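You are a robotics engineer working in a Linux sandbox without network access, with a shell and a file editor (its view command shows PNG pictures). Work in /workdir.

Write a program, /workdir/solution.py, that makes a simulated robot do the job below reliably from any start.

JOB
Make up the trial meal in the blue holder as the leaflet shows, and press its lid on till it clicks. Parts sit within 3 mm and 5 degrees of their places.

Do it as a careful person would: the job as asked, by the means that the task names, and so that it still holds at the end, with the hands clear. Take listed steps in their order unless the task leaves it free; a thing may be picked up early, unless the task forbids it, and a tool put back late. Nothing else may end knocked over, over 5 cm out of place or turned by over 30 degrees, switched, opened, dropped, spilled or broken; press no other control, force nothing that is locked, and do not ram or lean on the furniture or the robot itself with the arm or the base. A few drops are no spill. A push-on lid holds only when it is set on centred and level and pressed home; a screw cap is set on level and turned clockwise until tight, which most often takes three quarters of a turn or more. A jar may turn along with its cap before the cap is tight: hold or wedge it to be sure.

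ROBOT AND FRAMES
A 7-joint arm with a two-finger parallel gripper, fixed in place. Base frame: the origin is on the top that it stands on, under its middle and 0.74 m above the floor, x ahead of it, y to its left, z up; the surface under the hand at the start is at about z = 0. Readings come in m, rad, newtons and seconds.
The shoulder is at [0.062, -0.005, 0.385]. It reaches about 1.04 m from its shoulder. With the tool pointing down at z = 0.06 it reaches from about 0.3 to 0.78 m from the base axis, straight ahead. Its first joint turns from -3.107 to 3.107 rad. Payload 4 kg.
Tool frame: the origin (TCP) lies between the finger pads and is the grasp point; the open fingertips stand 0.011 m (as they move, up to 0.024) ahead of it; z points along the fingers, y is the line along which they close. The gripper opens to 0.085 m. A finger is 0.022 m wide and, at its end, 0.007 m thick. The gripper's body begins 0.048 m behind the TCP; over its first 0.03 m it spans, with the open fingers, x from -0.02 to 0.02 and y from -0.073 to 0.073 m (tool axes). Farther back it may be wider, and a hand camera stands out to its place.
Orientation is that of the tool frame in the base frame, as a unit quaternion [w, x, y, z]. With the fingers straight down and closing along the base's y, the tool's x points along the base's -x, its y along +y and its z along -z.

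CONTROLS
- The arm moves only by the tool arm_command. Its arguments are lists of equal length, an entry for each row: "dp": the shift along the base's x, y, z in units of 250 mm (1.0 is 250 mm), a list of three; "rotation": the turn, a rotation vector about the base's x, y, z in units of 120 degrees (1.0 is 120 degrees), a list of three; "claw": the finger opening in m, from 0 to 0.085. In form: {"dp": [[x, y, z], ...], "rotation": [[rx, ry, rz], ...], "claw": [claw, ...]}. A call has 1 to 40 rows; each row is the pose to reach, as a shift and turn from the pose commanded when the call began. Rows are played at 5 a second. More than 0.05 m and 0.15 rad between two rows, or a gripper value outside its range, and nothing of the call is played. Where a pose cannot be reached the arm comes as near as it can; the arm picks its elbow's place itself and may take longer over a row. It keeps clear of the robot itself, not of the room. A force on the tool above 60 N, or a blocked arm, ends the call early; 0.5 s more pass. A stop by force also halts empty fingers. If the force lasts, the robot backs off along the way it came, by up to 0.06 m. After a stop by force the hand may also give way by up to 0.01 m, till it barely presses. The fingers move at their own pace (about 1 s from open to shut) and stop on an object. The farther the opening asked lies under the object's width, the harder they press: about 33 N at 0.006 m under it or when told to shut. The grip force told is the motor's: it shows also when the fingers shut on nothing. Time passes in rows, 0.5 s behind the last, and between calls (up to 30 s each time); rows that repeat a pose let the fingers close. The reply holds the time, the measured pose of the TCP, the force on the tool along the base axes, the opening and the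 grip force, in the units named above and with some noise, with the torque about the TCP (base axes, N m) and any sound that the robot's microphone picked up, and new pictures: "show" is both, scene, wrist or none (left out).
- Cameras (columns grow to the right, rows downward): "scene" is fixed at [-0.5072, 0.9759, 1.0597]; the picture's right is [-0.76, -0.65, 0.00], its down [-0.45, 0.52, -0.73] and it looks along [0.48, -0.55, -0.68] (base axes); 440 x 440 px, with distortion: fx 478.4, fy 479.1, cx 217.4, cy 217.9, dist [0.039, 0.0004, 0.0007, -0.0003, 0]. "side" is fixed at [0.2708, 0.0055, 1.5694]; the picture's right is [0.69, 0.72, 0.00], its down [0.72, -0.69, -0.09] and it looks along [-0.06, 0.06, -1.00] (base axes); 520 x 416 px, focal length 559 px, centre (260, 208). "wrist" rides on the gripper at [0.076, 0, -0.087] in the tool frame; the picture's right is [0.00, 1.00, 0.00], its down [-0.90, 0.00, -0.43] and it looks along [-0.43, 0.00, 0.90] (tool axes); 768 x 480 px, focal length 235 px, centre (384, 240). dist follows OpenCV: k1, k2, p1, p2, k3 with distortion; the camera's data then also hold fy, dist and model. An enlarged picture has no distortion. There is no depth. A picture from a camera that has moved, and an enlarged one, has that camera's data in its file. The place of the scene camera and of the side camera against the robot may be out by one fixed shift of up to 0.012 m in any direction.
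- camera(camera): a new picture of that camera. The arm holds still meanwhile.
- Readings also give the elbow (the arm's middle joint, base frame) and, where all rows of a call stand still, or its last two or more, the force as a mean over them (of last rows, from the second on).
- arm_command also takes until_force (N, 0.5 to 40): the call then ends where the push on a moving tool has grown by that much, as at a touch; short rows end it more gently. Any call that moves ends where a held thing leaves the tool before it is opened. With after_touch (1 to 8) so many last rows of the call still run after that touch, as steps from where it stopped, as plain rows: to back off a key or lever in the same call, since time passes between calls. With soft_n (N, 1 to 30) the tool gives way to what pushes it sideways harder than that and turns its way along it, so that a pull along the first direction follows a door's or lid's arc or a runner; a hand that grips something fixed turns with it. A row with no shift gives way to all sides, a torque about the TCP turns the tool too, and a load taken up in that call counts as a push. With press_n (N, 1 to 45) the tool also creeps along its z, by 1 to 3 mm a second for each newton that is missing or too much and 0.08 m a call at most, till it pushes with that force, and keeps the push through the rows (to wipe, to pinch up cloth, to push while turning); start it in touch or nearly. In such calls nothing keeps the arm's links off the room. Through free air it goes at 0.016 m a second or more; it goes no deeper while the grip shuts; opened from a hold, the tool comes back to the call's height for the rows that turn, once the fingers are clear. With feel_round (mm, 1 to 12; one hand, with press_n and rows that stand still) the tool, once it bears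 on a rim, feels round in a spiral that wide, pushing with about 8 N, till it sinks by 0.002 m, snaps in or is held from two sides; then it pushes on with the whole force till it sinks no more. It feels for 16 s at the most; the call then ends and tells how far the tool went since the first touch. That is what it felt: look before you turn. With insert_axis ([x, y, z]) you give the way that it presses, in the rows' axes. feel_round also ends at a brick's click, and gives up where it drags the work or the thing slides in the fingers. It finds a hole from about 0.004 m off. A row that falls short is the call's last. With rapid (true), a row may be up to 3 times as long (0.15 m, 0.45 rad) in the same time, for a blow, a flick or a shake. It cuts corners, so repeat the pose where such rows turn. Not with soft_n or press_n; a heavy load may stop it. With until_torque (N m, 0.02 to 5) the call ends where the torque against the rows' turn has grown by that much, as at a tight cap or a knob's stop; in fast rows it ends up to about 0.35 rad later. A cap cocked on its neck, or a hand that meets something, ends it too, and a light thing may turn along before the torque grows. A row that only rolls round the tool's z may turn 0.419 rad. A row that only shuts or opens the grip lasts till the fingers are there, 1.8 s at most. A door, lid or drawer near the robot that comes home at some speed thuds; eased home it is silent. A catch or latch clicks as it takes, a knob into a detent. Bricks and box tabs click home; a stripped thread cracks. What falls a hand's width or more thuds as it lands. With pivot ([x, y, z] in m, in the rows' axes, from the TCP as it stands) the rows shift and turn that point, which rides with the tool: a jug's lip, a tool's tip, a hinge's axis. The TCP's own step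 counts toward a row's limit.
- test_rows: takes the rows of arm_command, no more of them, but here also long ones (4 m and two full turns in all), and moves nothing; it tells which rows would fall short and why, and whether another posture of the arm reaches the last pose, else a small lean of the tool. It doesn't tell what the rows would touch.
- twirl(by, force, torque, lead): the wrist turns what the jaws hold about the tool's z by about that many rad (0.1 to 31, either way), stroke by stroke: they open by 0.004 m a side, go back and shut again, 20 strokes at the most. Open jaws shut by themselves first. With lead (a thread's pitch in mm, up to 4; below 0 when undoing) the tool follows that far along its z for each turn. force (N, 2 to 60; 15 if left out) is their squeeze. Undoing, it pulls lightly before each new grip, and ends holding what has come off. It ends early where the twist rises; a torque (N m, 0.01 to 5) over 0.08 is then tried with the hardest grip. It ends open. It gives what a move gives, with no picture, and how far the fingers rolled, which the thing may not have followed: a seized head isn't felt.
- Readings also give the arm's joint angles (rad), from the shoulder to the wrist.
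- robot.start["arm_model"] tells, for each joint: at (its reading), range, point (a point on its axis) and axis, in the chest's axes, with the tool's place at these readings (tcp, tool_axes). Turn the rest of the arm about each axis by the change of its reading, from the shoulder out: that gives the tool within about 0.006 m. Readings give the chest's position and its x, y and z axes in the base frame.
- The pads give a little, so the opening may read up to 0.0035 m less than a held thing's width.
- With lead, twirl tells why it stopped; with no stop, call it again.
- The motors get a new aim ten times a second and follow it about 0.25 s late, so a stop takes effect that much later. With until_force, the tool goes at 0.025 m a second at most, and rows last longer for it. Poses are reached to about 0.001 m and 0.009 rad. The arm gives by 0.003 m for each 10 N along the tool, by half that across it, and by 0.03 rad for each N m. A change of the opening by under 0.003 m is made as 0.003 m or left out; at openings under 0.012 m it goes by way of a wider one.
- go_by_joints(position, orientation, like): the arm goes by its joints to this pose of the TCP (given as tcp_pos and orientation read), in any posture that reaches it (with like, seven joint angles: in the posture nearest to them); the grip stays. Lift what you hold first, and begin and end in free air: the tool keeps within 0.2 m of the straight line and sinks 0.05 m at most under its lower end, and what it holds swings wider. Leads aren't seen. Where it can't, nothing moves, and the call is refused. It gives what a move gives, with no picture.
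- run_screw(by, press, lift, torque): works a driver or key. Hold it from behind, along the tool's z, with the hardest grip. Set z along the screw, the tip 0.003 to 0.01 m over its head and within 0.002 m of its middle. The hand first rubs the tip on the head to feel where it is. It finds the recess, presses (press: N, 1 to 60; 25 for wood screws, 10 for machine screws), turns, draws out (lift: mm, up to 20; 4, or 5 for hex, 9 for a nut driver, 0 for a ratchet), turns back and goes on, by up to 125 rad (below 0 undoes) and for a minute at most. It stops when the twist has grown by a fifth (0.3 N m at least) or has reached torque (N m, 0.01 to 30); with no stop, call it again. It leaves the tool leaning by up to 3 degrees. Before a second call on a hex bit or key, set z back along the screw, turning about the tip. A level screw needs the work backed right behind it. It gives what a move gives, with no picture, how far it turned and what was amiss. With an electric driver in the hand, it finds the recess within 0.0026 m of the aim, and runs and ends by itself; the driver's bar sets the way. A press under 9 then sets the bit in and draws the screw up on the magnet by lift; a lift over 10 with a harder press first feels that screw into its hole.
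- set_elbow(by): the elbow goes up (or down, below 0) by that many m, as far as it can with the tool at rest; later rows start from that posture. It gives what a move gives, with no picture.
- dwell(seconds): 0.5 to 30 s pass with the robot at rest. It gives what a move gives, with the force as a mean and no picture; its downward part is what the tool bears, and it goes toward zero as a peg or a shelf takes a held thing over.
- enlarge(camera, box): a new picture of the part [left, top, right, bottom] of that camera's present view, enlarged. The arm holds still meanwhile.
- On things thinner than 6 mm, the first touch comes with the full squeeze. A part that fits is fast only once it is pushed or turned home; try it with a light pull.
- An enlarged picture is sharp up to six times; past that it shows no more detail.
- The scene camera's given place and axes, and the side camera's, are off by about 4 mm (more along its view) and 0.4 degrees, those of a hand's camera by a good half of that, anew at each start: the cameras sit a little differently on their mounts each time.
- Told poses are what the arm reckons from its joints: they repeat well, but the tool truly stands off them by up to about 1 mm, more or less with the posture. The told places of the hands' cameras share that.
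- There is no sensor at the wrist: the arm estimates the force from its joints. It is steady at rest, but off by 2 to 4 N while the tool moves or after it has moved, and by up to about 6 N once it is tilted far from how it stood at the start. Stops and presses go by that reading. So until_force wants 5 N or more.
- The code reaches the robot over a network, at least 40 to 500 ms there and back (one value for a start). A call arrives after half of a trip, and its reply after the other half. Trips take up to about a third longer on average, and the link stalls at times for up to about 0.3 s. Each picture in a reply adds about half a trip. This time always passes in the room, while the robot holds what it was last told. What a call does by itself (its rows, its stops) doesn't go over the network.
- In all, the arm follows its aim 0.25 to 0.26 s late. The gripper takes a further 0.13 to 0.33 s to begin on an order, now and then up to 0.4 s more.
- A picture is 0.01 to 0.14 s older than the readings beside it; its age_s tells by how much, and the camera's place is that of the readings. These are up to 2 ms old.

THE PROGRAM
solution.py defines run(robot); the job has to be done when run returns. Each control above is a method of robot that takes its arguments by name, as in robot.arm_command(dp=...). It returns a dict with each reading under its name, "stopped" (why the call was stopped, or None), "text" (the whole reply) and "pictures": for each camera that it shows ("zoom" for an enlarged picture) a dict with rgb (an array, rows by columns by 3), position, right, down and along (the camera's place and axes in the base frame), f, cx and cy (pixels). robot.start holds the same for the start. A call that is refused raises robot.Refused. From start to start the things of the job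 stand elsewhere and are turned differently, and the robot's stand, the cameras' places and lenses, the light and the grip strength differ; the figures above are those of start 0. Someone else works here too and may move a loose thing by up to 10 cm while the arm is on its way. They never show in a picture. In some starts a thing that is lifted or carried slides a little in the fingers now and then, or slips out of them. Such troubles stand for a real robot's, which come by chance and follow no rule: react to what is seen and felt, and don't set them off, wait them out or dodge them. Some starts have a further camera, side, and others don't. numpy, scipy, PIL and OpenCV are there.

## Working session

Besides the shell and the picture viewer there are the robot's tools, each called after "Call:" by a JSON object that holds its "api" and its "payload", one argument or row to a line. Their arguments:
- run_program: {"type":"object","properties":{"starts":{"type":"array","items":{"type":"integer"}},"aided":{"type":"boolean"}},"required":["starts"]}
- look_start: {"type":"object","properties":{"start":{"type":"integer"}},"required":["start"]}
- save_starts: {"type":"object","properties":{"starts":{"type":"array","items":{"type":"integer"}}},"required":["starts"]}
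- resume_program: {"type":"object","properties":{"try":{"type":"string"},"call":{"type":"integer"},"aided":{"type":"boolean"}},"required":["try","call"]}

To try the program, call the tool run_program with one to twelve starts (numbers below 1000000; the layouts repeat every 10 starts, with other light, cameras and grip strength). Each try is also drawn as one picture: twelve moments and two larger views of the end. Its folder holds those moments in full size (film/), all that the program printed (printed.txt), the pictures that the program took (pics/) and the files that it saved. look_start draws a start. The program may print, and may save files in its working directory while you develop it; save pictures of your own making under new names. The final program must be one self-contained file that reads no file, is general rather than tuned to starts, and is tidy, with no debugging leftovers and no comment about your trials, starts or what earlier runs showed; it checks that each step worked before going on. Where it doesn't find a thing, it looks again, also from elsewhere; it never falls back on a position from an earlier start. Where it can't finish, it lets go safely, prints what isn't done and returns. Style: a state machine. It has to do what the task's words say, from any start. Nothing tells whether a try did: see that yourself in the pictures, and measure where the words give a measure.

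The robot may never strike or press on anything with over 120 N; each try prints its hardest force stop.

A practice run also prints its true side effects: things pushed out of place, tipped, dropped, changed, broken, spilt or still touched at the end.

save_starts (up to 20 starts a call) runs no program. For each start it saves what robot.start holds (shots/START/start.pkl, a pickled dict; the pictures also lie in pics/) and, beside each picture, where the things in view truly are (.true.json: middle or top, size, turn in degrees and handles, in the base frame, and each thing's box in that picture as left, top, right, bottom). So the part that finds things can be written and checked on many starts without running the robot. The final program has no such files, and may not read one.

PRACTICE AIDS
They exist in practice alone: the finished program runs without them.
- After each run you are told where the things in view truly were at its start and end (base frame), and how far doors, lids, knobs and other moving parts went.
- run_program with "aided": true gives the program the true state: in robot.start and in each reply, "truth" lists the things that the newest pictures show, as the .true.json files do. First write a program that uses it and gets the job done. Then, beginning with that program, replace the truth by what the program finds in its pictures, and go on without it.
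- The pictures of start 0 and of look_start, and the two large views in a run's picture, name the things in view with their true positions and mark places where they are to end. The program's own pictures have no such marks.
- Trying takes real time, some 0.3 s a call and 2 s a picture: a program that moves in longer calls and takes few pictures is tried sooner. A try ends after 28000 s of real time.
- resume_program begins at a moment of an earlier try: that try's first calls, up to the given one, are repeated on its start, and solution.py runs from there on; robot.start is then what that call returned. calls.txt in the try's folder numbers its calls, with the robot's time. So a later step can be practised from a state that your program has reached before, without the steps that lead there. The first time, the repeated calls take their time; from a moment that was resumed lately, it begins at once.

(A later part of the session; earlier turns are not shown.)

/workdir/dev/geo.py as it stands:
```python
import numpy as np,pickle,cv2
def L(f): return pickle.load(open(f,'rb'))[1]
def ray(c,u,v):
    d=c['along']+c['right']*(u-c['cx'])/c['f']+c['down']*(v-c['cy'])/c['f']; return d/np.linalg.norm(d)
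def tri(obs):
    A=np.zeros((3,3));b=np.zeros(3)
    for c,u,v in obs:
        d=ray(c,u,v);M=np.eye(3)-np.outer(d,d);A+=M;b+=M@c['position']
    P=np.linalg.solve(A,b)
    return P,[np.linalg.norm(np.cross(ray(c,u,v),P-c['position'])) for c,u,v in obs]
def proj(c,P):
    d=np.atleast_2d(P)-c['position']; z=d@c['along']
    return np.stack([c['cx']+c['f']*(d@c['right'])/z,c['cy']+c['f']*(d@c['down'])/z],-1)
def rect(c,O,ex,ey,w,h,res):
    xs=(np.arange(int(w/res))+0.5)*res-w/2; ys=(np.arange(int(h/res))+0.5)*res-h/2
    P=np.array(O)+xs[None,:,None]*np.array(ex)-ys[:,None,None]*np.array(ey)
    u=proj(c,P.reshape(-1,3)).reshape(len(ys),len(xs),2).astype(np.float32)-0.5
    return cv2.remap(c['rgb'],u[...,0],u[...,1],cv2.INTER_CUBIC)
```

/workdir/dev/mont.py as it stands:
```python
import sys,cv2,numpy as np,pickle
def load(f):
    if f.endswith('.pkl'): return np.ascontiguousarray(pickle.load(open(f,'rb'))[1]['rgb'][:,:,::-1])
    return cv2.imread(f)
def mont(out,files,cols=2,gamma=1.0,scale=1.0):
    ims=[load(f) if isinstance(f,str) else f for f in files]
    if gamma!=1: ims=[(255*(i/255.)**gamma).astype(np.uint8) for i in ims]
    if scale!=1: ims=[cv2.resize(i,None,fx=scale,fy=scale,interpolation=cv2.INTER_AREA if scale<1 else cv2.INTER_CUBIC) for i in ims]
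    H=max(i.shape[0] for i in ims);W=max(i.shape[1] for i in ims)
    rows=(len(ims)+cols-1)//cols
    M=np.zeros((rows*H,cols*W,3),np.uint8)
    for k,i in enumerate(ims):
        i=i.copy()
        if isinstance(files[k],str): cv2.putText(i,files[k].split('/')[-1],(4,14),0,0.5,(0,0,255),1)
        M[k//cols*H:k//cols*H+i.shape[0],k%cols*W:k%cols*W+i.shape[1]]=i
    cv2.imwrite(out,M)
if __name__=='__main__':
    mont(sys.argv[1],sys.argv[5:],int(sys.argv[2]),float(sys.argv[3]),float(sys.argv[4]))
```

```bash
cd /workdir; sed -n '/^def run/,$p' solution.py; cat runs/008_start3/printed.txt | head -120; cat shots/0/pics/*wrist*.true.json | head -60
```

```text
def run(robot):
    a=Arm(robot); pi=np.pi
    T0=robot.start['truth']
    tr=[t for t in T0 if 'tray' in t['name']][0]; O=np.array(tr['centre'])*[1,1,0]; y=np.radians(-177.6); eu=np.array([np.cos(y),np.sin(y),0]); ev=np.cross([0,0,1],eu)
    jobs=[('meatball',u,v,0.030,0.019) for v in (38,4) for u in (-82.3,-49,-15.7)]+[('gravy',u,-36,0.030,0.006) for u in (-82.3,-49,-15.7)]+[('rice',31,27.2,0.046,0.007),('rice',31,-27.2,0.046,0.007)]+[('pea',80,v,0.032,0.008) for v in (36.3,-36.3)]
    jgo(a,[0.3,0.4,0.2],pose(pi/2))
    used=[]
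    for k,(name,u,v,w,depth) in enumerate(jobs):
        it=[t for t in T0 if name in t['name'] and t not in used and t['tilt']<5][0]; used.append(it)
        c=np.array(it['centre']); az=np.arctan2(c[1],c[0]-0.06); r=np.hypot(c[1],c[0]-0.06)
        t=0.0
        if r<0.26: t=np.arcsin((0.26-r)/0.31)
        if r>0.69: t=-np.arcsin((r-0.69)/0.31)
        a.claw=w+0.014
        R=pose(az,t); tipp=np.array([c[0],c[1],it['foot_top_z'][1]-depth]); 
        g=tipp-R[:,2]*tip(w)
        arc(a,g+[0,0,0.07],az,t)
        a.go(g,step=0.02); a.go(claw=0.0,hold=3)
        print('  gripped',name,truth(a,name,c)['centre'],c,a.last['gripper_width'],a.last['grip_force'])
        a.go(g+[0,0,0.07],step=0.02)
        tt=0 if name=='meatball' else t
        h=pi/2; R=pose(h,tt); S=O+eu*u/1000+ev*v/1000
        g=S+[0,0,0.040+0.011*np.sin(abs(tt))]-R[:,2]*tip(w)
        arc(a,g+[0,0,0.03],h,tt)
        a.snap(f'held{k}',box=[264,170,504,350])
        a.go(g,step=0.02,hold=2)
        f=lambda t:(np.round([(np.array(t['centre'])-S)@eu*1000,(np.array(t['centre'])-S)@ev*1000,t['centre'][2]*1000],1),t['yaw'],t['tilt'])
        b=truth(a,name,S)
        a.go(claw=w+0.005,hold=4); print(a.last['text'].split('chest axes')[1])
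        a.go(g+[0,0,0.05],step=0.02)
        print('RESULT',name,u,v,'before',f(b),'after',f(truth(a,name,S)))
    arc(a,O+[0,-0.076,0.17],pi/2,0); zoom(a,'end',O+[0,0,0.02],[0.112,0.068,0.02])
jgo [0.3 0.4 0.2] True [ 1.03  0.61  0.    1.73 -0.    0.8   0.54] [1.025, 0.613, -0.005, 1.731, 0.007, 0.799, 0.543] err [-0.1 -0.2 -0.2] [-0.16  0.    0.32] dt 5.2 None
arc [0.362  0.616  0.1143] err mm [-0.2  0.3 -0.4] q [1.145, 1.204, 0.105, 0.73, -0.108, 1.215, 0.044] w 0.044 t 8.7
at [0.362  0.616  0.0443] err mm [ 0.1 -0.1 -0.2] rot [-0.02  0.26 -0.13] q [1.141, 1.306, 0.098, 0.733, -0.108, 1.11, 0.045] F [-0.2, 1.8, -0.8] w 0.044 0.0 t 10.4
at [0.362  0.616  0.0443] err mm [0.1 0.  0.1] rot [-0.02  0.26 -0.13] q [1.141, 1.304, 0.098, 0.733, -0.108, 1.11, 0.045] F [-0.2, 1.9, -0.6] w 0.0301 28.2 t 12.6
  gripped meatball [0.362, 0.616, 0.025] [0.362 0.616 0.025] 0.0301 28.2
at [0.362  0.616  0.1143] err mm [-0.3  0.2  0.6] rot [-0.02  0.26 -0.13] q [1.141, 1.203, 0.094, 0.731, -0.098, 1.213, 0.04] F [0.7, 0.7, -1.2] w 0.0301 29.4 t 14.3
arc [0.3978 0.3915 0.0933] err mm [0.1 0.1 0.2] q [0.834, 0.883, -0.037, 1.604, 0.047, 0.653, 0.672] w 0.0301 t 18.1
at [0.3978 0.3915 0.0633] err mm [ 0.3 -0.1  0. ] rot [ 0.08 -0.08 -0.32] q [0.834, 0.942, -0.035, 1.604, 0.051, 0.595, 0.668] F [1.7, 0.1, 1.5] w 0.0301 29.3 t 20.0
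at [0.3978 0.3915 0.0633] err mm [0.3 0.  0.1] rot [ 0.08 -0.08  0.16] q [0.833, 0.941, -0.038, 1.604, 0.054, 0.595, 0.674] F [1.5, 1.0, 1.2] w 0.0353 0.0 t 22.1
: [[1.0, 0.0, 0.0], [0.0, 1.0, 0.0], [0.0, 0.0, 1.0]]
at [0.3978 0.3915 0.1133] err mm [ 0.2 -0.1  0.1] rot [ 0.08 -0.08  0.16] q [0.827, 0.846, -0.049, 1.599, 0.056, 0.695, 0.674] F [-1.1, 0.6, -1.6] w 0.0353 0.1 t 23.7
RESULT meatball -82.3 38 before (array([-0.2, -0.5, 44. ]), -83.0, 0) after (array([-0.2, -0.5, 19. ]), -89.0, 0)
arc [0.328  0.565  0.1143] err mm [-0.4  0.2  0. ] q [1.171, 1.042, 0.101, 1.115, -0.108, 0.991, 0.072] w 0.0443 t 26.8
at [0.328  0.565  0.0443] err mm [ 0.5 -0.5 -0.4] rot [-0.03  0.25  0.21] q [1.164, 1.152, 0.089, 1.119, -0.112, 0.878, 0.075] F [2.0, -0.5, 0.9] w 0.0443 0.1 t 28.5
at [0.328  0.565  0.0443] err mm [ 0.5 -0.4  0. ] rot [0.04 0.16 0.21] q [1.164, 1.15, 0.089, 1.119, -0.112, 0.876, 0.075] F [2.0, -0.5, 1.4] w 0.0301 29.4 t 30.6
  gripped meatball [0.329, 0.565, 0.025] [0.328 0.565 0.025] 0.0301 29.4
at [0.328  0.565  0.1143] err mm [-0.2  0.2  0.2] rot [0.04 0.16 0.21] q [1.164, 1.04, 0.091, 1.115, -0.098, 0.99, 0.065] F [1.4, -0.3, -1.3] w 0.0301 29.2 t 32.4
arc [0.3645 0.3901 0.0933] err mm [ 0.4 -0.1  0.1] q [0.883, 0.852, -0.033, 1.689, 0.045, 0.599, 0.625] w 0.0301 t 35.5
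at [0.3645 0.3901 0.0633] err mm [-0.3 -0.3 -0.1] rot [ 0.08 -0.08 -0.32] q [0.885, 0.913, -0.033, 1.691, 0.049, 0.536, 0.62] F [0.9, -0.3, -0.7] w 0.0301 28.6 t 37.4
at [0.3645 0.3901 0.0633] err mm [-0.2 -0.3  0. ] rot [ 0.08 -0.08  0.24] q [0.883, 0.913, -0.035, 1.691, 0.052, 0.538, 0.625] F [-0.2, -0.3, 0.1] w 0.0357 0.1 t 39.5
: [[1.0, 0.0, 0.0], [0.0, 1.0, 0.0], [0.0, 0.0, 1.0]]
at [0.3645 0.3901 0.1133] err mm [0.1 0.3 0.2] rot [ 0.08 -0.08  0.24] q [0.876, 0.813, -0.045, 1.684, 0.054, 0.642, 0.625] F [1.7, 1.4, -1.4] w 0.0357 0.1 t 41.0
RESULT meatball -49 38 before (array([ 0.6,  0.1, 44. ]), -170.0, 0) after (array([-0.4,  0.1, 19. ]), -164.0, 0)
arc [0.1636 0.7209 0.1041] err mm [-0.1  0.3 -0.4] q [1.44, 1.225, 0.044, 0.728, -0.045, 1.058, 0.019] w 0.0443 t 47.5
at [0.1636 0.7209 0.0341] err mm [-0.1  0.3 -0.5] rot [-0.12 -0.   -0.11] q [1.438, 1.328, 0.038, 0.721, -0.045, 0.96, 0.019] F [-0.5, 0.0, -1.8] w 0.0443 0.1 t 49.2
at [0.1636 0.7209 0.0341] err mm [-0.1  0.2 -0.4] rot [-0.12 -0.   -0.11] q [1.438, 1.328, 0.038, 0.723, -0.045, 0.96, 0.019] F [-0.5, 0.0, -1.4] w 0.0304 29.0 t 51.4
  gripped meatball [0.164, 0.724, 0.015] [0.164 0.724 0.015] 0.0304 29.0
at [0.1636 0.7209 0.1041] err mm [-0.1 -0.2 -0.2] rot [-0.12 -0.   -0.11] q [1.436, 1.223, 0.035, 0.73, -0.037, 1.058, 0.016] F [1.3, 1.3, -2.2] w 0.0304 28.5 t 53.1
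arc [0.3313 0.3887 0.0933] err mm [0.1 0.3 0.3] q [0.932, 0.826, -0.042, 1.765, 0.063, 0.55, 0.555] w 0.0304 t 59.4
at [0.3313 0.3887 0.0633] err mm [ 0.4 -0.1 -0.1] rot [-0.   -0.16  0.  ] q [0.934, 0.888, -0.038, 1.766, 0.07, 0.485, 0.552] F [0.2, -0.5, 1.7] w 0.0304 28.8 t 61.3
at [0.3313 0.3887 0.0633] err mm [ 0.3 -0.1 -0.1] rot [-0.   -0.16  0.  ] q [0.934, 0.888, -0.038, 1.766, 0.07, 0.487, 0.552] F [0.1, -0.5, 1.9] w 0.0347 0.0 t 63.5
: [[1.0, 0.0, 0.0], [0.0, 1.0, 0.0], [0.0, 0.0, 1.0]]
at [0.3313 0.3887 0.1133] err mm [-0.1  0.5  0.1] rot [-0.   -0.16  0.  ] q [0.941, 0.784, -0.031, 1.761, 0.044, 0.595, 0.574] F [0.6, -0.9, -1.7] w 0.0347 0.1 t 65.0
RESULT meatball -15.7 38 before (array([-0.7, -0.3, 44. ]), 78.0, 7) after (array([ 1.3,  1.6, 19. ]), 83.0, 0)
arc [0.383  0.554  0.1143] err mm [-0.1 -0.4 -0.6] q [1.089, 1.077, 0.108, 1.033, -0.108, 1.035, 0.063] w 0.0437 t 67.6
at [0.383  0.554  0.0443] err mm [-0.6  0.3 -0.2] rot [ 0.01 -0.26  0.15] q [1.084, 1.183, 0.098, 1.037, -0.11, 0.925, 0.065] F [0.3, 1.1, 1.4] w 0.0437 0.1 t 69.4
at [0.383  0.554  0.0443] err mm [-0.5  0.3  0.2] rot [ 0.01 -0.26  0.15] q [1.084, 1.183, 0.098, 1.037, -0.11, 0.925, 0.065] F [0.3, 1.0, 1.7] w 0.0304 28.7 t 71.3
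  gripped meatball [0.383, 0.554, 0.025] [0.383 0.554 0.025] 0.0304 28.7
at [0.383  0.554  0.1143] err mm [ 0.  -0.4  0.1] rot [ 0.01 -0.26  0.15] q [1.093, 1.075, 0.12, 1.037, -0.119, 1.035, 0.072] F [1.0, 0.9, 0.8] w 0.0304 29.3 t 73.0
arc [0.3964 0.4254 0.0933] err mm [-0.4 -0.2 -0.3] q [0.876, 0.922, -0.038, 1.503, 0.045, 0.716, 0.632] w 0.0304 t 75.5
at [0.3964 0.4254 0.0633] err mm [-0.2  0.3 -0.2] rot [ 0.16 -0.   -0.16] q [0.878, 0.977, -0.038, 1.501, 0.051, 0.661, 0.628] F [0.8, 0.2, 1.0] w 0.0304 29.1 t 77.4
at [0.3964 0.4254 0.0633] err mm [-0.1  0.4  0. ] rot [0.08 0.08 0.32] q [0.876, 0.977, -0.04, 1.501, 0.052, 0.661, 0.635] F [0.9, 1.2, 1.4] w 0.0347 0.1 t 79.5
: [[1.0, 0.0, 0.0], [0.0, 1.0, 0.0], [0.0, 0.0, 1.0]]
at [0.3964 0.4254 0.1133] err mm [ 0.2 -0.1  0. ] rot [ 0.16 -0.    0.16] q [0.881, 0.887, -0.028, 1.497, 0.03, 0.756, 0.654] F [1.5, 1.8, -1.3] w 0.0347 0.3 t 81.0
RESULT meatball -82.3 4 before (array([ 0.4, -0.6, 44. ]), -113.0, 0) after (array([ 0.4, -0.6, 19. ]), -114.0, 0)
arc [0.5362 0.5191 0.1043] err mm [0.3 0.7 1.2] q [0.871, 1.225, 0.147, 0.716, -0.152, 1.159, 0.063] w 0.044 t 83.7
at [0.5362 0.5191 0.0343] err mm [ 0.2  0.3 -0.3] rot [-0.07  0.11  0.18] q [0.867, 1.33, 0.138, 0.709, -0.154, 1.059, 0.065] F [0.2, 1.2, -0.2] w 0.044 0.0 t 85.4
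at [0.5362 0.5191 0.0343] err mm [ 0.2  0.2 -0.1] rot [-0.07  0.11  0.18] q [0.867, 1.33, 0.138, 0.71, -0.154, 1.059, 0.065] F [0.0, 0.6, 0.0] w 0.0301 28.9 t 87.6
  gripped meatball [0.537, 0.52, 0.015] [0.537 0.52  0.015] 0.0301 28.9
at [0.5362 0.5191 0.1043] err mm [-0.   0.2 -0.3] rot [-0.07  0.11  0.18] q [0.867, 1.225, 0.138, 0.716, -0.141, 1.157, 0.059] F [1.6, 1.2, -0.4] w 0.0301 29.0 t 89.3
arc [0.3631 0.4241 0.0933] err mm [-0.2  0.2  0.1] q [0.93, 0.89, -0.026, 1.587, 0.026, 0.663, 0.6] w 0.0301 t 92.2
at [0.3631 0.4241 0.0633] err mm [-0.5 -0.1  0. ] rot [ 0.24  0.08 -0.16] q [0.932, 0.946, -0.024, 1.588, 0.031, 0.604, 0.595] F [0.6, 0.3, 1.1] w 0.0301 28.9 t 94.2
at [0.3631 0.4241 0.0633] err mm [-0.5 -0.1  0.1] rot [ 0.24  0.08 -0.16] q [0.932, 0.946, -0.024, 1.588, 0.031, 0.604, 0.595] F [0.7, 0.3, 1.3] w 0.0357 0.0 t 96.1
: [[1.0, 0.0, 0.0], [0.0, 1.0, 0.0], [0.0, 0.0, 1.0]]
at [0.3631 0.4241 0.1133] err mm [ 0.1 -0.5  0.1] rot [ 0.24  0.08 -0.16] q [0.925, 0.852, -0.033, 1.583, 0.035, 0.703, 0.593] F [1.9, 2.0, -1.2] w 0.0357 0.0 t 97.6
RESULT meatball -49 4 before (array([ 0.1,  0.1, 44. ]), 98.0, 3) after (array([ 0.2,  1. , 19. ]), 92.0, 0)
arc [0.2719 0.7072 0.104 ] err mm [ 0.2 -0.  -0.3] q [1.302, 1.22, 0.08, 0.742, -0.091, 1.011, 0.042] w 0.0443 t 102.2
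at [0.2719 0.7072 0.034 ] err mm [-0.2  0.2 -0.6] rot [0.15 0.08 0.04] q [1.3, 1.326, 0.072, 0.735, -0.091, 0.913, 0.042] F [1.1, 0.4, -0.1] w 0.0443 0.0 t 103.9
at [0.2719 0.7072 0.034 ] err mm [-0.2  0.3 -0.2] rot [0.15 0.08 0.04] q [1.299, 1.325, 0.072, 0.737, -0.091, 0.913, 0.042] F [1.1, 0.3, 0.3] w 0.0291 28.8 t 106.0
  gripped meatball [0.273, 0.711, 0.015] [0.273 0.711 0.015] 0.0291 28.8
at [0.2719 0.7072 0.104 ] err mm [ 0. -0.  0.] rot [0.15 0.08 0.04] q [1.299, 1.218, 0.07, 0.745, -0.08, 1.007, 0.037] F [-0.2, 1.7, -0.2] w 0.0291 28.8 t 107.9
arc [0.3299 0.4227 0.0933] err mm [0.1 0.6 0.1] q [0.983, 0.864, -0.03, 1.658, 0.04, 0.623, 0.539] w 0.0291 t 112.2
at [0.3299 0.4227 0.0633] err mm [-0.1 -0.3  0. ] rot [-0.16 -0.    0.16] q [0.983, 0.922, -0.028, 1.662, 0.044, 0.56, 0.534] F [0.1, 2.0, -0.2] w 0.0291 28.6 t 114.2
at [0.3299 0.4227 0.0633] err mm [-0.1 -0.2  0.1] rot [-0.16 -0.    0.16] q [0.983, 0.922, -0.028, 1.662, 0.044, 0.56, 0.534] F [0.0, 1.9, 0.0] w 0.0347 0.1 t 116.4
: [[1.0, 0.0, 0.0], [0.0, 1.0, 0.0], [0.0, 0.0, 1.0]]
at [0.3299 0.4227 0.1133] err mm [-0.6 -0.2  0.4] rot [-0.16 -0.    0.16] q [0.99, 0.822, -0.019, 1.658, 0.024, 0.661, 0.552] F [2.4, 1.3, -2.4] w 0.0347 0.1 t 117.9
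RESULT meatball -15.7 4 before (array([-0.2, -0.3, 44. ]), -126.0, 10) after (array([-0.1,  0.7, 19. ]), -128.0, 0)
arc [ 0.1644 -0.2249  0.1163] err mm [0.2 0.7 0.1] q [-0.998, 0.576, 0.19, 2.471, -0.621, 0.178, 0.641] w 0.0437 t 130.7
at [ 0.1644 -0.2249  0.0463] err mm [ 0.1 -0.1  0. ] rot [-0.01  0.05  0.  ] q [-1.236, 0.848, -0.127, 2.466, -0.644, -0.159, 0.651] F [1.8, -1.2, 1.6] w 0.044 0.0 t 132.4
at [ 0.1644 -0.2249  0.0463] err mm [-0.   0.2 -0.1] rot [ 0.02 -0.11  0.  ] q [-1.237, 0.85, -0.127, 2.466, -0.644, -0.159, 0.651] F [1.5, -0.3, 2.5] w 0.0211 28.9 t 134.6
  gripped gravy [0.164, -0.224, 0.02] [ 0.164 -0.224  0.02 ] 0.0211 28.9
at [ 0.1644 -0.2249  0.1163] err mm [0.2 0.4 0.1] rot [-0.01  0.04  0.1 ] q [-0.977, 0.576, 0.218, 2.471, -0.677, 0.187, 0.7] F [1.4, 0.6, -0.4] w 0.0208 29.2 t 136.3
arc [0.3947 0.4664 0.0937] err mm [-0.1 -0.1  0.1] q [0.963, 0.993, 0.005, 1.318, 0.026, 0.867, 0.592] w 0.0208 t 151.5
at [0.3947 0.4664 0.0637] err mm [ 0.4 -0.2  0.1] rot [-0.1   0.08 -0.16] q [0.962, 1.044, 0.003, 1.316, 0.03, 0.817, 0.588] F [1.9, 0.5, -0.3] w 0.0208 28.9 t 153.4
at [0.3947 0.4664 0.0637] err mm [ 0.5 -0.3  0.2] rot [-0.02  0.16 -0.17] q [0.96, 1.044, 0.003, 1.316, 0.028, 0.817, 0.59] F [1.8, 0.3, 0.0] w 0.0357 0.1 t 155.6
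: [[1.0, 0.0, 0.0], [0.0, 1.0, 0.0], [0.0, 0.0, 1.0]]
at [0.3947 0.4664 0.1137] err mm [-0.4  0.   0.4] rot [-0.02 -0.   -0.16] q [0.958, 0.96, -0.003, 1.312, 0.033, 0.904, 0.586] F [1.7, 2.2, -1.5] w 0.0357 0.1 t 157.1
RESULT gravy -82.3 -36 before (array([-0.3,  0.4, 38. ]), -38.0, 3) after (array([-7.3,  0.7, 10. ]), -39.0, 0)
arc [ 0.408  -0.165   0.1063] err mm [0.2 0.1 0.6] q [-0.239, 0.705, 0.288, 2.075, -0.461, 0.424, 0.447] w 0.0443 t 166.6
at [ 0.408  -0.165   0.0363] err mm [-0.2  0.7  0. ] rot [0.05 0.22 0.19] q [-0.335, 0.878, 0.152, 2.07, -0.522, 0.232, 0.503] F [0.4, 0.6, 0.9] w 0.0443 0.1 t 168.3
at [ 0.408  -0.165   0.0363] err mm [ 0.1 -0.1  0.7] rot [-0.09  0.14  0.19] q [-0.337, 0.876, 0.152, 2.07, -0.522, 0.234, 0.504] F [1.2, 0.4, 1.7] w 0.0229 29.1 t 170.4
  gripped gravy [0.408, -0.166, 0.01] [ 0.408 -0.165  0.01 ] 0.0229 29.1
at [ 0.408  -0.165   0.1063] err mm [-0.3  0.7  0.4] rot [-0.03 -0.11  0.07] q [-0.232, 0.705, 0.298, 2.08, -0.485, 0.422, 0.469] F [1.7, 0.9, -2.0] w 0.0229 28.8 t 172.2
arc [0.3614 0.464  0.0933] err mm [-0.3 -0.4 -0.3] q [0.984, 0.937, -0.012, 1.463, 0.012, 0.738, 0.572] w 0.0229 t 181.4
at [0.3614 0.464  0.0633] err mm [ 0.2 -0.3  0. ] rot [ 0.32 -0.    0.16] q [0.983, 0.991, -0.014, 1.461, 0.014, 0.684, 0.571] F [2.2, 2.5, 1.0] w 0.0229 28.9 t 183.3
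at [0.3614 0.464  0.0633] err mm [-0.3 -0.4  0.4] rot [-0.   -0.16  0.  ] q [0.988, 0.991, -0.01, 1.457, 0.016, 0.693, 0.565] F [0.8, 1.1, 1.8] w 0.0353 0.1 t 185.5
: [[1.0, 0.0, 0.0], [0.0, 1.0, 0.0], [0.0, 0.0, 1.0]]
at [0.3614 0.464  0.1133] err mm [-0.5 -0.1  0.1] rot [-0.   -0.16  0.  ] q [0.984, 0.904, -0.017, 1.452, 0.021, 0.784, 0.562] F [1.4, 0.6, -0.4] w 0.0353 0.0 t 187.0
RESULT gravy -49 -36 before (array([-0.5,  0. , 36. ]), -13.0, 1) after (array([-0.7, -3. , 20. ]), -4.0, 43)
arc [ 0.46   -0.281   0.1063] err mm [-0.4 -0.6  0. ] q [-0.361, 0.845, 0.407, 1.719, -0.494, 0.681, 0.421] w 0.0443 t 196.2
at [ 0.46   -0.281   0.0363] err mm [-0.5 -0.2 -0.1] rot [ 0.18 -0.18 -0.08] q [-0.412, 0.981, 0.325, 1.716, -0.548, 0.538, 0.466] F [-1.0, 1.1, 0.5] w 0.0443 0.1 t 198.0
at [ 0.46   -0.281   0.0363] err mm [-0.4 -0.3  0.5] rot [ 0.11 -0.03 -0.08] q [-0.41, 0.979, 0.325, 1.716, -0.548, 0.538, 0.466] F [-1.2, 0.9, 1.3] w 0.0229 28.6 t 200.1
  gripped gravy [0.46, -0.281, 0.01] [ 0.46  -0.281  0.01 ] 0.0229 28.6
at [ 0.46   -0.281   0.1063] err mm [-0.2  0.5  0.6] rot [ 0.11 -0.03 -0.08] q [-0.367, 0.841, 0.394, 1.721, -0.48, 0.677, 0.408] F [2.7, 0.9, -2.8] w 0.0229 28.3 t 201.8
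arc [0.3282 0.4626 0.0933] err mm [-0.1  0.4  0. ] q [1.042, 0.911, -0.003, 1.531, 0.005, 0.702, 0.524] w 0.0223 t 211.2
at [0.3282 0.4626 0.0633] err mm [-0.1 -0.2  0. ] rot [0. 0. 0.] q [1.04, 0.965, -0.005, 1.532, 0.009, 0.644, 0.522] F [-1.7, 1.9, 2.2] w 0.0223 28.3 t 213.1
at [0.3282 0.4626 0.0633] err mm [-0.1 -0.1  0.1] rot [0. 0. 0.] q [1.04, 0.965, -0.005, 1.532, 0.009, 0.644, 0.522] F [-1.7, 2.0, 2.3] w 0.0353 0.0 t 215.2
: [[1.0, 0.0, 0.0], [0.0, 1.0, 0.0], [0.0, 0.0, 1.0]]
at [0.3282 0.4626 0.1133] err mm [ 0.2 -0.  -0.2] rot [0. 0. 0.] q [1.049, 0.874, 0.01, 1.527, -0.01, 0.74, 0.536] F [0.2, -1.5, -1.8] w 0.0353 0.0 t 216.8
RESULT gravy -15.7 -36 before (array([ 0.2, -0.4, 34. ]), 7.0, 0) after (array([ 0. , -3.4, 20. ]), 7.0, 39)
arc [ 0.2343 -0.1592  0.1183] err mm [-0.1  0.5  0.5] q [-0.571, 0.571, 0.229, 2.471, -0.564, 0.227, 0.588] w 0.0605 t 229.1
at [ 0.2343 -0.1592  0.0483] err mm [ 0.1  0.4 -0.2] rot [-0.13 -0.04  0.17] q [-0.801, 0.84, -0.079, 2.468, -0.618, -0.103, 0.621] F [2.0, 1.9, 0.6] w 0.0605 0.2 t 230.8
at [ 0.2343 -0.1592  0.0483] err mm [0.2 0.5 1.4] rot [-0.13 -0.04  0.17] q [-0.798, 0.834, -0.075, 2.47, -0.618, -0.099, 0.621] F [2.8, 1.9, 3.4] w 0.0375 24.6 t 233.0
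  gripped rice [0.233, -0.158, 0.022] [ 0.233 -0.158  0.022] 0.0375 24.6
at [ 0.2343 -0.1592  0.1183] err mm [-0.1  0.3  0.2] rot [-0.13 -0.04  0.17] q [-0.552, 0.574, 0.255, 2.471, -0.613, 0.234, 0.642] F [3.1, 0.3, -1.9] w 0.0372 25.0 t 234.7
arc [0.2842 0.3993 0.0923] err mm [-0.3 -0.2  0.5] q [1.119, 0.834, 0.058, 1.745, -0.009, 0.634, 0.499] w 0.0372 t 245.5
at [0.2842 0.3993 0.0623] err mm [0.2 2.2 9.8] rot [ 0.22 -0.17 -0.07] q [1.121, 0.88, 0.056, 1.742, -0.007, 0.59, 0.492] F [-2.0, -2.3, 18.6] w 0.0372 24.8 t 247.4
at [0.2842 0.3993 0.0623] err mm [ 0.6  2.6 10.4] rot [ 0.3  -0.25 -0.07] q [1.121, 0.878, 0.056, 1.74, -0.007, 0.592, 0.49] F [2.0, -0.7, -1.1] w 0.0515 0.1 t 250.4
: [[1.0, 0.0, 0.0], [0.0, 1.0, 0.0], [0.0, 0.0, 1.0]]
at [0.2842 0.3993 0.1123] err mm [0.1 0.1 0.1] rot [ 0.06  0.16 -0.09] q [1.114, 0.798, 0.051, 1.735, 0.0, 0.684, 0.494] F [0.5, 0.1, -0.7] w 0.0515 0.1 t 251.9
RESULT rice 31 27.2 before (array([-0.9, -2.4, 45. ]), -11.0, 2) after (array([35.2,  0.1, 24. ]), -85.0, 90)
arc [ 0.052  -0.2507  0.1184] err mm [0.5 0.1 0.2] q [-1.382, 0.574, 0.302, 2.47, -0.812, 0.223, 0.838] w 0.0605 t 265.6
at [ 0.052  -0.2507  0.0484] err mm [0.2 0.8 0.3] rot [ 0.04  0.11 -0.11] q [-1.772, 0.853, -0.225, 2.468, -0.909, -0.218, 0.911] F [0.5, 0.8, 2.4] w 0.0605 0.0 t 267.3
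at [ 0.052  -0.2507  0.0484] err mm [ 0.3 -0.1  1.4] rot [-0.12  0.27  0.13] q [-1.768, 0.848, -0.222, 2.468, -0.909, -0.215, 0.911] F [-0.2, 0.5, 5.5] w 0.0381 24.7 t 270.1
  gripped rice [0.052, -0.25, 0.022] [ 0.052 -0.25   0.022] 0.0381 24.7
at [ 0.052  -0.2507  0.1184] err mm [ 0.1 -0.2  0.3] rot [-0.12  0.11  0.05] q [-1.36, 0.576, 0.326, 2.473, -0.867, 0.225, 0.895] F [1.2, 0.8, -2.1] w 0.0381 24.8 t 271.8
arc [0.2819 0.4526 0.0918] err mm [-0.2  0.   0.3] q [1.164, 0.88, 0.07, 1.618, -0.065, 0.677, 0.503] w 0.0381 t 288.1
at [0.2819 0.4526 0.0618] err mm [-0.3  0.3  0.3] rot [-0.04  0.08 -0.16] q [1.171, 0.939, 0.08, 1.618, -0.089, 0.62, 0.52] F [-0.1, -0.2, -1.9] w 0.0381 24.5 t 289.9
at [0.2819 0.4526 0.0618] err mm [-0.3  0.3  0.4] rot [-0.04  0.08 -0.16] q [1.171, 0.939, 0.08, 1.618, -0.089, 0.62, 0.52] F [0.0, -0.2, -1.6] w 0.0508 0.1 t 292.1
: [[1.0, 0.0, 0.0], [0.0, 1.0, 0.0], [0.0, 0.0, 1.0]]
{"time_s": 0.0, "things": [{"name": "four-part tray", "centre": [0.199, 0.423, 0.019], "size": [0.214, 0.126, 0.038], "yaw": 1.0, "tilt": 0, "foot_top_z": [0.0, 0.038]}, {"name": "frozen meatball", "centre": [0.106, 0.678, 0.025], "size": [0.031, 0.029, 0.03], "yaw": 57.0, "tilt": 0, "foot_top_z": [0.01, 0.04]}, {"name": "frozen meatball", "centre": [0.127, 0.619, 0.025], "size": [0.031, 0.029, 0.03], "yaw": 115.0, "tilt": 0, "foot_top_z": [0.01, 0.04]}, {"name": "frozen meatball", "centre": [0.354, 0.442, 0.015], "size": [0.031, 0.029, 0.03], "yaw": -57.0, "tilt": 0, "foot_top_z": [0.0, 0.03]}, {"name": "frozen meatball", "centre": [0.418, 0.423, 0.015], "size": [0.031, 0.029, 0.03], "yaw": 11.0, "tilt": 0, "foot_top_z": [0.0, 0.03], "box": [747, 83, 768, 107]}, {"name": "frozen meatball", "centre": [0.011, 0.453, 0.015], "size": [0.031, 0.029, 0.03], "yaw": 4.0, "tilt":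 0, "foot_top_z": [0.0, 0.03]}, {"name": "frozen meatball", "centre": [0.508, 0.543, 0.015], "size": [0.031, 0.029, 0.03], "yaw": -48.0, "tilt": 0, "foot_top_z": [0.0, 0.03]}, {"name": "gravy pellet", "centre": [0.472, -0.136, 0.01], "size": [0.03, 0.03, 0.019], "yaw": -159.0, "tilt": 0, "foot_top_z": [0.0, 0.019], "box": [358, 127, 378, 148]}, {"name": "gravy pellet", "centre": [0.43, -0.189, 0.01], "size": [0.03, 0.03, 0.019], "yaw": -180.0, "tilt": 0, "foot_top_z": [0.0, 0.019], "box": [319, 94, 341, 118]}, {"name": "gravy pellet", "centre": [0.313, -0.138, 0.02], "size": [0.03, 0.03, 0.019], "yaw": 14.0, "tilt": 0, "foot_top_z": [0.01, 0.029], "box": [351, 0, 374, 12]}, {"name": "rice portion", "centre": [0.342, -0.268, 0.02], "size": [0.047, 0.047, 0.024], "yaw": -29.0, "tilt": 23, "foot_top_z": [-0.004, 0.043], "box": [235, 0, 279, 49]}, {"name": "rice portion", "centre": [0.057, -0.2, 0.012], "size": [0.047, 0.047, 0.024], "yaw": -4.0, "tilt": 0, "foot_top_z": [0.0, 0.024]}, {"name": "pea portion", "centre": [0.174, -0.313, 0.011], "size": [0.033, 0.032, 0.022], "yaw": 148.0, "tilt": 0, "foot_top_z": [0.0, 0.022]}, {"name": "pea portion", "centre": [0.456, -0.242, 0.011], "size": [0.033, 0.032, 0.022], "yaw": -39.0, "tilt": 0, "foot_top_z": [0.0, 0.022], "box": [283, 114, 309, 138]}, {"name": "pea portion", "centre": [0.222, -0.198, 0.021], "size": [0.033, 0.032, 0.022], "yaw": 122.0, "tilt": 0, "foot_top_z": [0.01, 0.032]}, {"name": "clear lid", "centre": [0.3, -0.02, 0.013], "size": [0.221, 0.133, 0.025], "yaw": 0.0, "tilt": 0, "foot_top_z": [0.0, 0.025], "box": [402, 0, 512, 91]}]}
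```

View /workdir/start0/pics/000_scene.png

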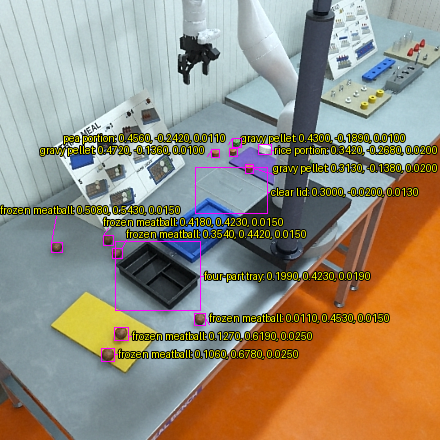

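View /workdir/start0/pics/000_side.png

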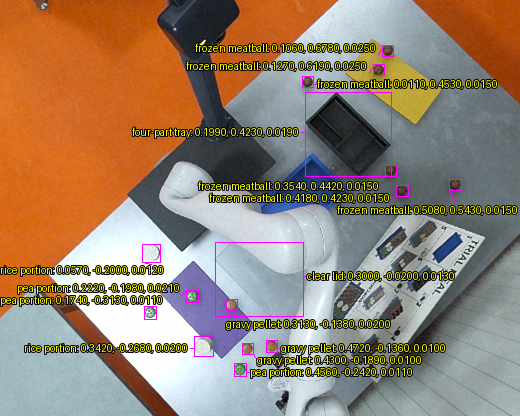

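```bash
cd /workdir; python3 - <<'E'
import pickle,json,glob,numpy as np
for s in range(10):
    st=pickle.load(open(f'shots/{s}/start.pkl','rb'))
    T={}
    for f in glob.glob(f'shots/{s}/pics/*.true.json'):
        for t in json.load(open(f))['things']:
            T[(t['name'],tuple(t['centre']))]=t
    print('L',s,list(st['pictures'].keys()),st['tcp_pos'])
    print('  ',' '.join(f"{t['name'].split()[-1 if 'tray' in t['name'] or 'lid' in t['name'] or 'meat' in t['name'] else 0][:4]}({t['centre'][0]:.3f},{t['centre'][1]:.3f},{t['foot_top_z'][0]*1000:.0f}{',y%d'%t['yaw'] if t['size'][0]>0.1 else ''}{',T%d'%t['tilt'] if t['tilt'] else ''})" for t in T.values()))
print(st.keys())
print(st['arm_model'])
E
```

```text
L 0 ['scene', 'wrist', 'side'] [0.5323, -0.11, 0.3097]
   tray(0.199,0.423,0,y1) meat(0.106,0.678,10) meat(0.127,0.619,10) meat(0.354,0.442,0) meat(0.418,0.423,0) meat(0.011,0.453,0) meat(0.508,0.543,0) grav(0.472,-0.136,0) grav(0.430,-0.189,0) grav(0.313,-0.138,10) rice(0.342,-0.268,-4,T23) rice(0.057,-0.200,0) pea(0.174,-0.313,0) pea(0.456,-0.242,0) pea(0.222,-0.198,10) lid(0.300,-0.020,0,y0)
L 1 ['scene', 'wrist', 'side'] [0.5184, -0.1627, 0.3331]
   tray(0.499,0.113,0,y131) meat(0.518,0.391,0) meat(0.632,0.415,0) meat(0.436,-0.095,0) meat(0.345,0.327,0) meat(0.655,0.180,10) meat(0.738,0.276,0) grav(0.222,-0.364,0) grav(-0.030,-0.325,10) grav(0.078,-0.385,10) rice(0.088,-0.509,0) rice(0.014,-0.243,10) pea(0.162,-0.474,0) pea(-0.121,-0.205,0) pea(-0.096,-0.300,0) lid(0.162,-0.205,0,y-45)
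L 2 ['scene', 'wrist', 'side'] [0.2232, 0.4954, 0.2855]
   tray(0.286,0.446,0,y178) meat(0.232,0.649,10) meat(0.016,0.365,0) meat(0.292,0.761,0) meat(0.385,0.564,10) meat(0.069,0.685,0) meat(0.098,0.362,0) grav(0.391,-0.150,10) grav(0.242,-0.145,10) grav(0.490,-0.171,0) rice(0.390,-0.252,10) rice(0.182,-0.162,10) pea(0.206,-0.347,0) pea(0.066,-0.181,0) pea(0.250,-0.289,0) lid(0.292,-0.039,0,y-3)
L 3 ['scene', 'wrist', 'side'] [0.286, 0.3764, 0.2935]
   tray(0.314,0.426,0,y-178) meat(0.362,0.616,10) meat(0.328,0.565,10) meat(0.164,0.724,0) meat(0.383,0.554,10) meat(0.537,0.520,0) meat(0.273,0.711,0) grav(0.164,-0.224,10) grav(0.408,-0.165,0) grav(0.460,-0.281,0) rice(0.233,-0.158,10) rice(0.052,-0.250,10) pea(0.180,-0.308,-3,T26) pea(0.364,0.157,0) pea(0.236,0.238,8) lid(0.305,-0.032,0,y-1)
L 4 ['scene', 'wrist', 'side'] [0.2609, 0.3472, 0.3175]
   tray(0.327,0.353,0,y-177) meat(0.079,0.238,0) meat(-0.003,0.465,0) meat(0.342,0.703,0) meat(0.454,0.595,0) meat(0.130,0.362,0) meat(0.055,0.509,0) grav(0.210,-0.288,10) grav(0.236,-0.379,0) grav(0.257,-0.271,10) rice(0.516,-0.226,0) rice(0.195,-0.212,10) pea(0.326,-0.371,0) pea(0.342,-0.263,10) pea(0.387,0.051,0) lid(0.294,-0.075,0,y-6)
L 5 ['scene', 'wrist', 'side'] [0.5388, 0.0697, 0.2894]
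   tray(0.493,0.236,0,y137) meat(0.761,0.240,10) meat(0.656,0.497,0) meat(0.665,0.032,0) meat(0.738,0.437,0) meat(0.772,0.148,-10,T105) meat(0.468,0.501,0) grav(0.114,-0.439,0) grav(0.070,-0.247,10) grav(0.092,-0.304,10) rice(0.244,-0.448,0) rice(0.112,-0.203,10) pea(0.411,-0.149,0) pea(-0.054,-0.225,0) pea(0.315,-0.399,0) lid(0.264,-0.168,0,y-46)
L 6 ['scene', 'wrist', 'side'] [0.5372, -0.0838, 0.3033]
   tray(0.517,0.199,0,y134) meat(0.742,0.204,10) meat(0.455,0.395,0) meat(0.624,0.404,10) meat(0.626,0.274,10) meat(0.788,0.401,0) meat(0.677,0.139,0) grav(0.229,-0.425,0) grav(0.186,-0.350,10) grav(0.290,-0.401,0) rice(-0.015,-0.309,0) rice(0.077,-0.159,10) pea(0.044,-0.242,10) pea(0.436,-0.097,0) pea(0.233,-0.302,10) lid(0.287,-0.164,0,y-39)
L 7 ['scene', 'wrist', 'side'] [0.4553, -0.2131, 0.2417]
   tray(0.506,0.099,0,y131) meat(0.669,0.188,10) meat(0.334,0.177,0) meat(0.656,0.408,0) meat(0.591,0.198,10) meat(0.697,0.338,0) meat(0.728,-0.046,0) grav(-0.097,-0.152,0) grav(0.172,-0.371,10) grav(0.043,-0.253,10) rice(0.253,-0.497,0) rice(0.176,-0.554,0) pea(0.299,-0.388,0) pea(0.195,-0.452,0) pea(-0.085,-0.407,0) lid(0.176,-0.212,0,y-43)
L 8 ['scene', 'wrist', 'side'] [0.2826, 0.3881, 0.3083]
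   tray(0.280,0.376,0,y-179) meat(0.506,0.662,0) meat(0.503,0.465,0) meat(0.411,0.486,10) meat(0.251,0.509,10) meat(0.076,0.288,0) meat(0.193,0.528,0) grav(0.342,-0.349,0) grav(0.248,-0.335,0) grav(0.249,-0.270,10) rice(0.458,-0.302,0) rice(0.114,-0.345,0) pea(0.275,-0.210,10) pea(0.509,-0.164,0) pea(0.382,0.126,0) lid(0.290,-0.067,0,y-4)
L 9 ['scene', 'wrist', 'side'] [0.5238, 0.1446, 0.3233]
   tray(0.583,0.169,0,y134) meat(0.323,0.288,0) meat(0.815,0.319,0) meat(0.358,0.190,0) meat(0.651,0.271,10) meat(0.544,0.372,0) meat(0.721,0.228,10) grav(0.008,-0.362,0) grav(0.334,-0.333,0) grav(0.045,-0.243,10) rice(0.240,-0.457,0) rice(0.072,-0.160,10) pea(0.123,-0.335,10) pea(0.167,-0.306,10) pea(0.125,-0.421,0) lid(0.261,-0.171,0,y-45)
dict_keys(['stopped', 'text', 'time_s', 'tcp_pos', 'orientation', 'wrist_force', 'wrist_torque', 'gripper_width', 'grip_force', 'joint angles', 'elbow', 'chest position', 'chest axes', 'pictures', 'arm_model'])
{'at': [-0.19338, 0.63303, -0.84456, 1.46817, 0.48346, 1.25699, 2.43648], 'range': [[-3.05433, 3.05433], [-2.19911, 2.19911], [-3.05433, 3.05433], [0.03491, 2.53073], [-3.05433, 3.05433], [-2.04204, 2.04204], [-3.05433, 3.05433]], 'point': [[0.06, 0.0, -0.1283], [0.059, -0.0053, 0.0], [0.1799, -0.0354, 0.1696], [0.2991, -0.0545, 0.3421], [0.4472, 0.0788, 0.2807], [0.5239, 0.1442, 0.248], [0.5239, 0.1444, 0.0806]], 'axis': [[0.0, 0.0, 1.0], [0.1921, 0.9814, 0.0], [-0.5806, 0.1137, -0.8062], [-0.464, 0.7675, 0.4423], [-0.725, -0.6159, 0.3081], [-0.6474, 0.7622, 0.0001], [-0.0004, -0.0005, 1.0]], 'slides': [False, False, False, False, False, False, False], 'tcp': [0.5239, 0.1445, -0.0615], 'tool_axes': [[-1.0, 0.0009, -0.0004], [0.0009, 1.0, 0.0005], [0.0004, 0.0005, -1.0]]}
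```

```bash
cd /workdir; cat dev/top.py; ls shots/1/pics; python3 - <<'E'
import pickle,numpy as np,cv2,sys
sys.path.insert(0,'dev')
from geo import *
from mont import mont
ims=[]
for s in range(10):
    st=pickle.load(open(f'shots/{s}/start.pkl','rb'))
    c=st['pictures']['side']
    im=rect(c,[0.3,0.1,0],[0,-1,0],[1,0,0],1.5,1.2,0.003)[:,:,::-1].copy()
    for x in np.arange(-0.2,0.9,0.1):
        for y in np.arange(-0.6,0.9,0.1):
            cv2.circle(im,(int(250-(y-0.1)/0.003),int(200-(x-0.3)/0.003)),2 if abs(x)<1e-6 or abs(y)<1e-6 else 1,(0,0,255),-1)
    cv2.putText(im,str(s),(5,20),0,0.7,(255,255,255),2)
    ims.append(im)
mont('v/a.png',ims[:6],3); mont('v/b.png',ims[6:],2)
print([ (s,list(pickle.load(open(f'shots/{s}/start.pkl','rb'))['pictures'].keys())) for s in range(20)])
E
```

```text
import sys; sys.path.insert(0,'dev')
from geo import *
from mont import mont
ims=[]
for i in range(10):
    s=pickle.load(open(f'shots/{i}/start.pkl','rb'))
    c=s['pictures']['side']; s2=pickle.load(open(f'shots/{i+10}/start.pkl','rb'))
    im=rect(c,[0.35,0.1,0.01],[0,-1,0],[1,0,0],1.5,1.1,0.003)[:,:,::-1].copy()
    px=lambda x,y:(int((0.85-y)/0.003),int((0.9-x)/0.003))
    cv2.circle(im,px(0.06,0),81,(0,0,255),1); cv2.circle(im,px(0.06,0),243,(0,0,255),1); cv2.circle(im,px(0.06,0),2,(0,0,255),1)
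    cv2.putText(im,str(i),(5,20),0,0.7,(0,0,255),2)
    ims.append(im)
    for nm,c in (('scene',s['pictures']['scene']),('scene',s2['pictures']['scene'])):
        r=rect(c,[0.35,0.1,0.015],[1,0,0],[0,1,0],0.6,0.8,0.002).astype(int)
        m=((r[...,2]>r[...,0]*1.8+10)&(r[...,2]>r[...,1]*1.3)).astype(np.uint8)
        n,l,st,ce=cv2.connectedComponentsWithStats(m); k=1+np.argmax(st[1:,4])
        yx=np.argwhere(l==k); P=np.c_[0.05+yx[:,1]*0.002,0.5-yx[:,0]*0.002].astype(np.float32)
        (x,y),(w,h),a=cv2.minAreaRect(P); print(i,round(x,3),round(y,3),round(w,3),round(h,3),round(a,1),'r',round(np.hypot(x-0.06,y),3))
mont('v/a.png',ims,4)
000_scene.json
000_scene.png
000_scene.true.json
000_side.json
000_side.png
000_side.true.json
000_wrist.json
000_wrist.png
000_wrist.true.json
[(0, ['scene', 'wrist', 'side']), (1, ['scene', 'wrist', 'side']), (2, ['scene', 'wrist', 'side']), (3, ['scene', 'wrist', 'side']), (4, ['scene', 'wrist', 'side']), (5, ['scene', 'wrist', 'side']), (6, ['scene', 'wrist', 'side']), (7, ['scene', 'wrist', 'side']), (8, ['scene', 'wrist', 'side']), (9, ['scene', 'wrist', 'side']), (10, ['scene', 'wrist', 'side']), (11, ['scene', 'wrist', 'side']), (12, ['scene', 'wrist', 'side']), (13, ['scene', 'wrist', 'side']), (14, ['scene', 'wrist', 'side']), (15, ['scene', 'wrist', 'side']), (16, ['scene', 'wrist', 'side']), (17, ['scene', 'wrist', 'side']), (18, ['scene', 'wrist', 'side']), (19, ['scene', 'wrist', 'side'])]
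```

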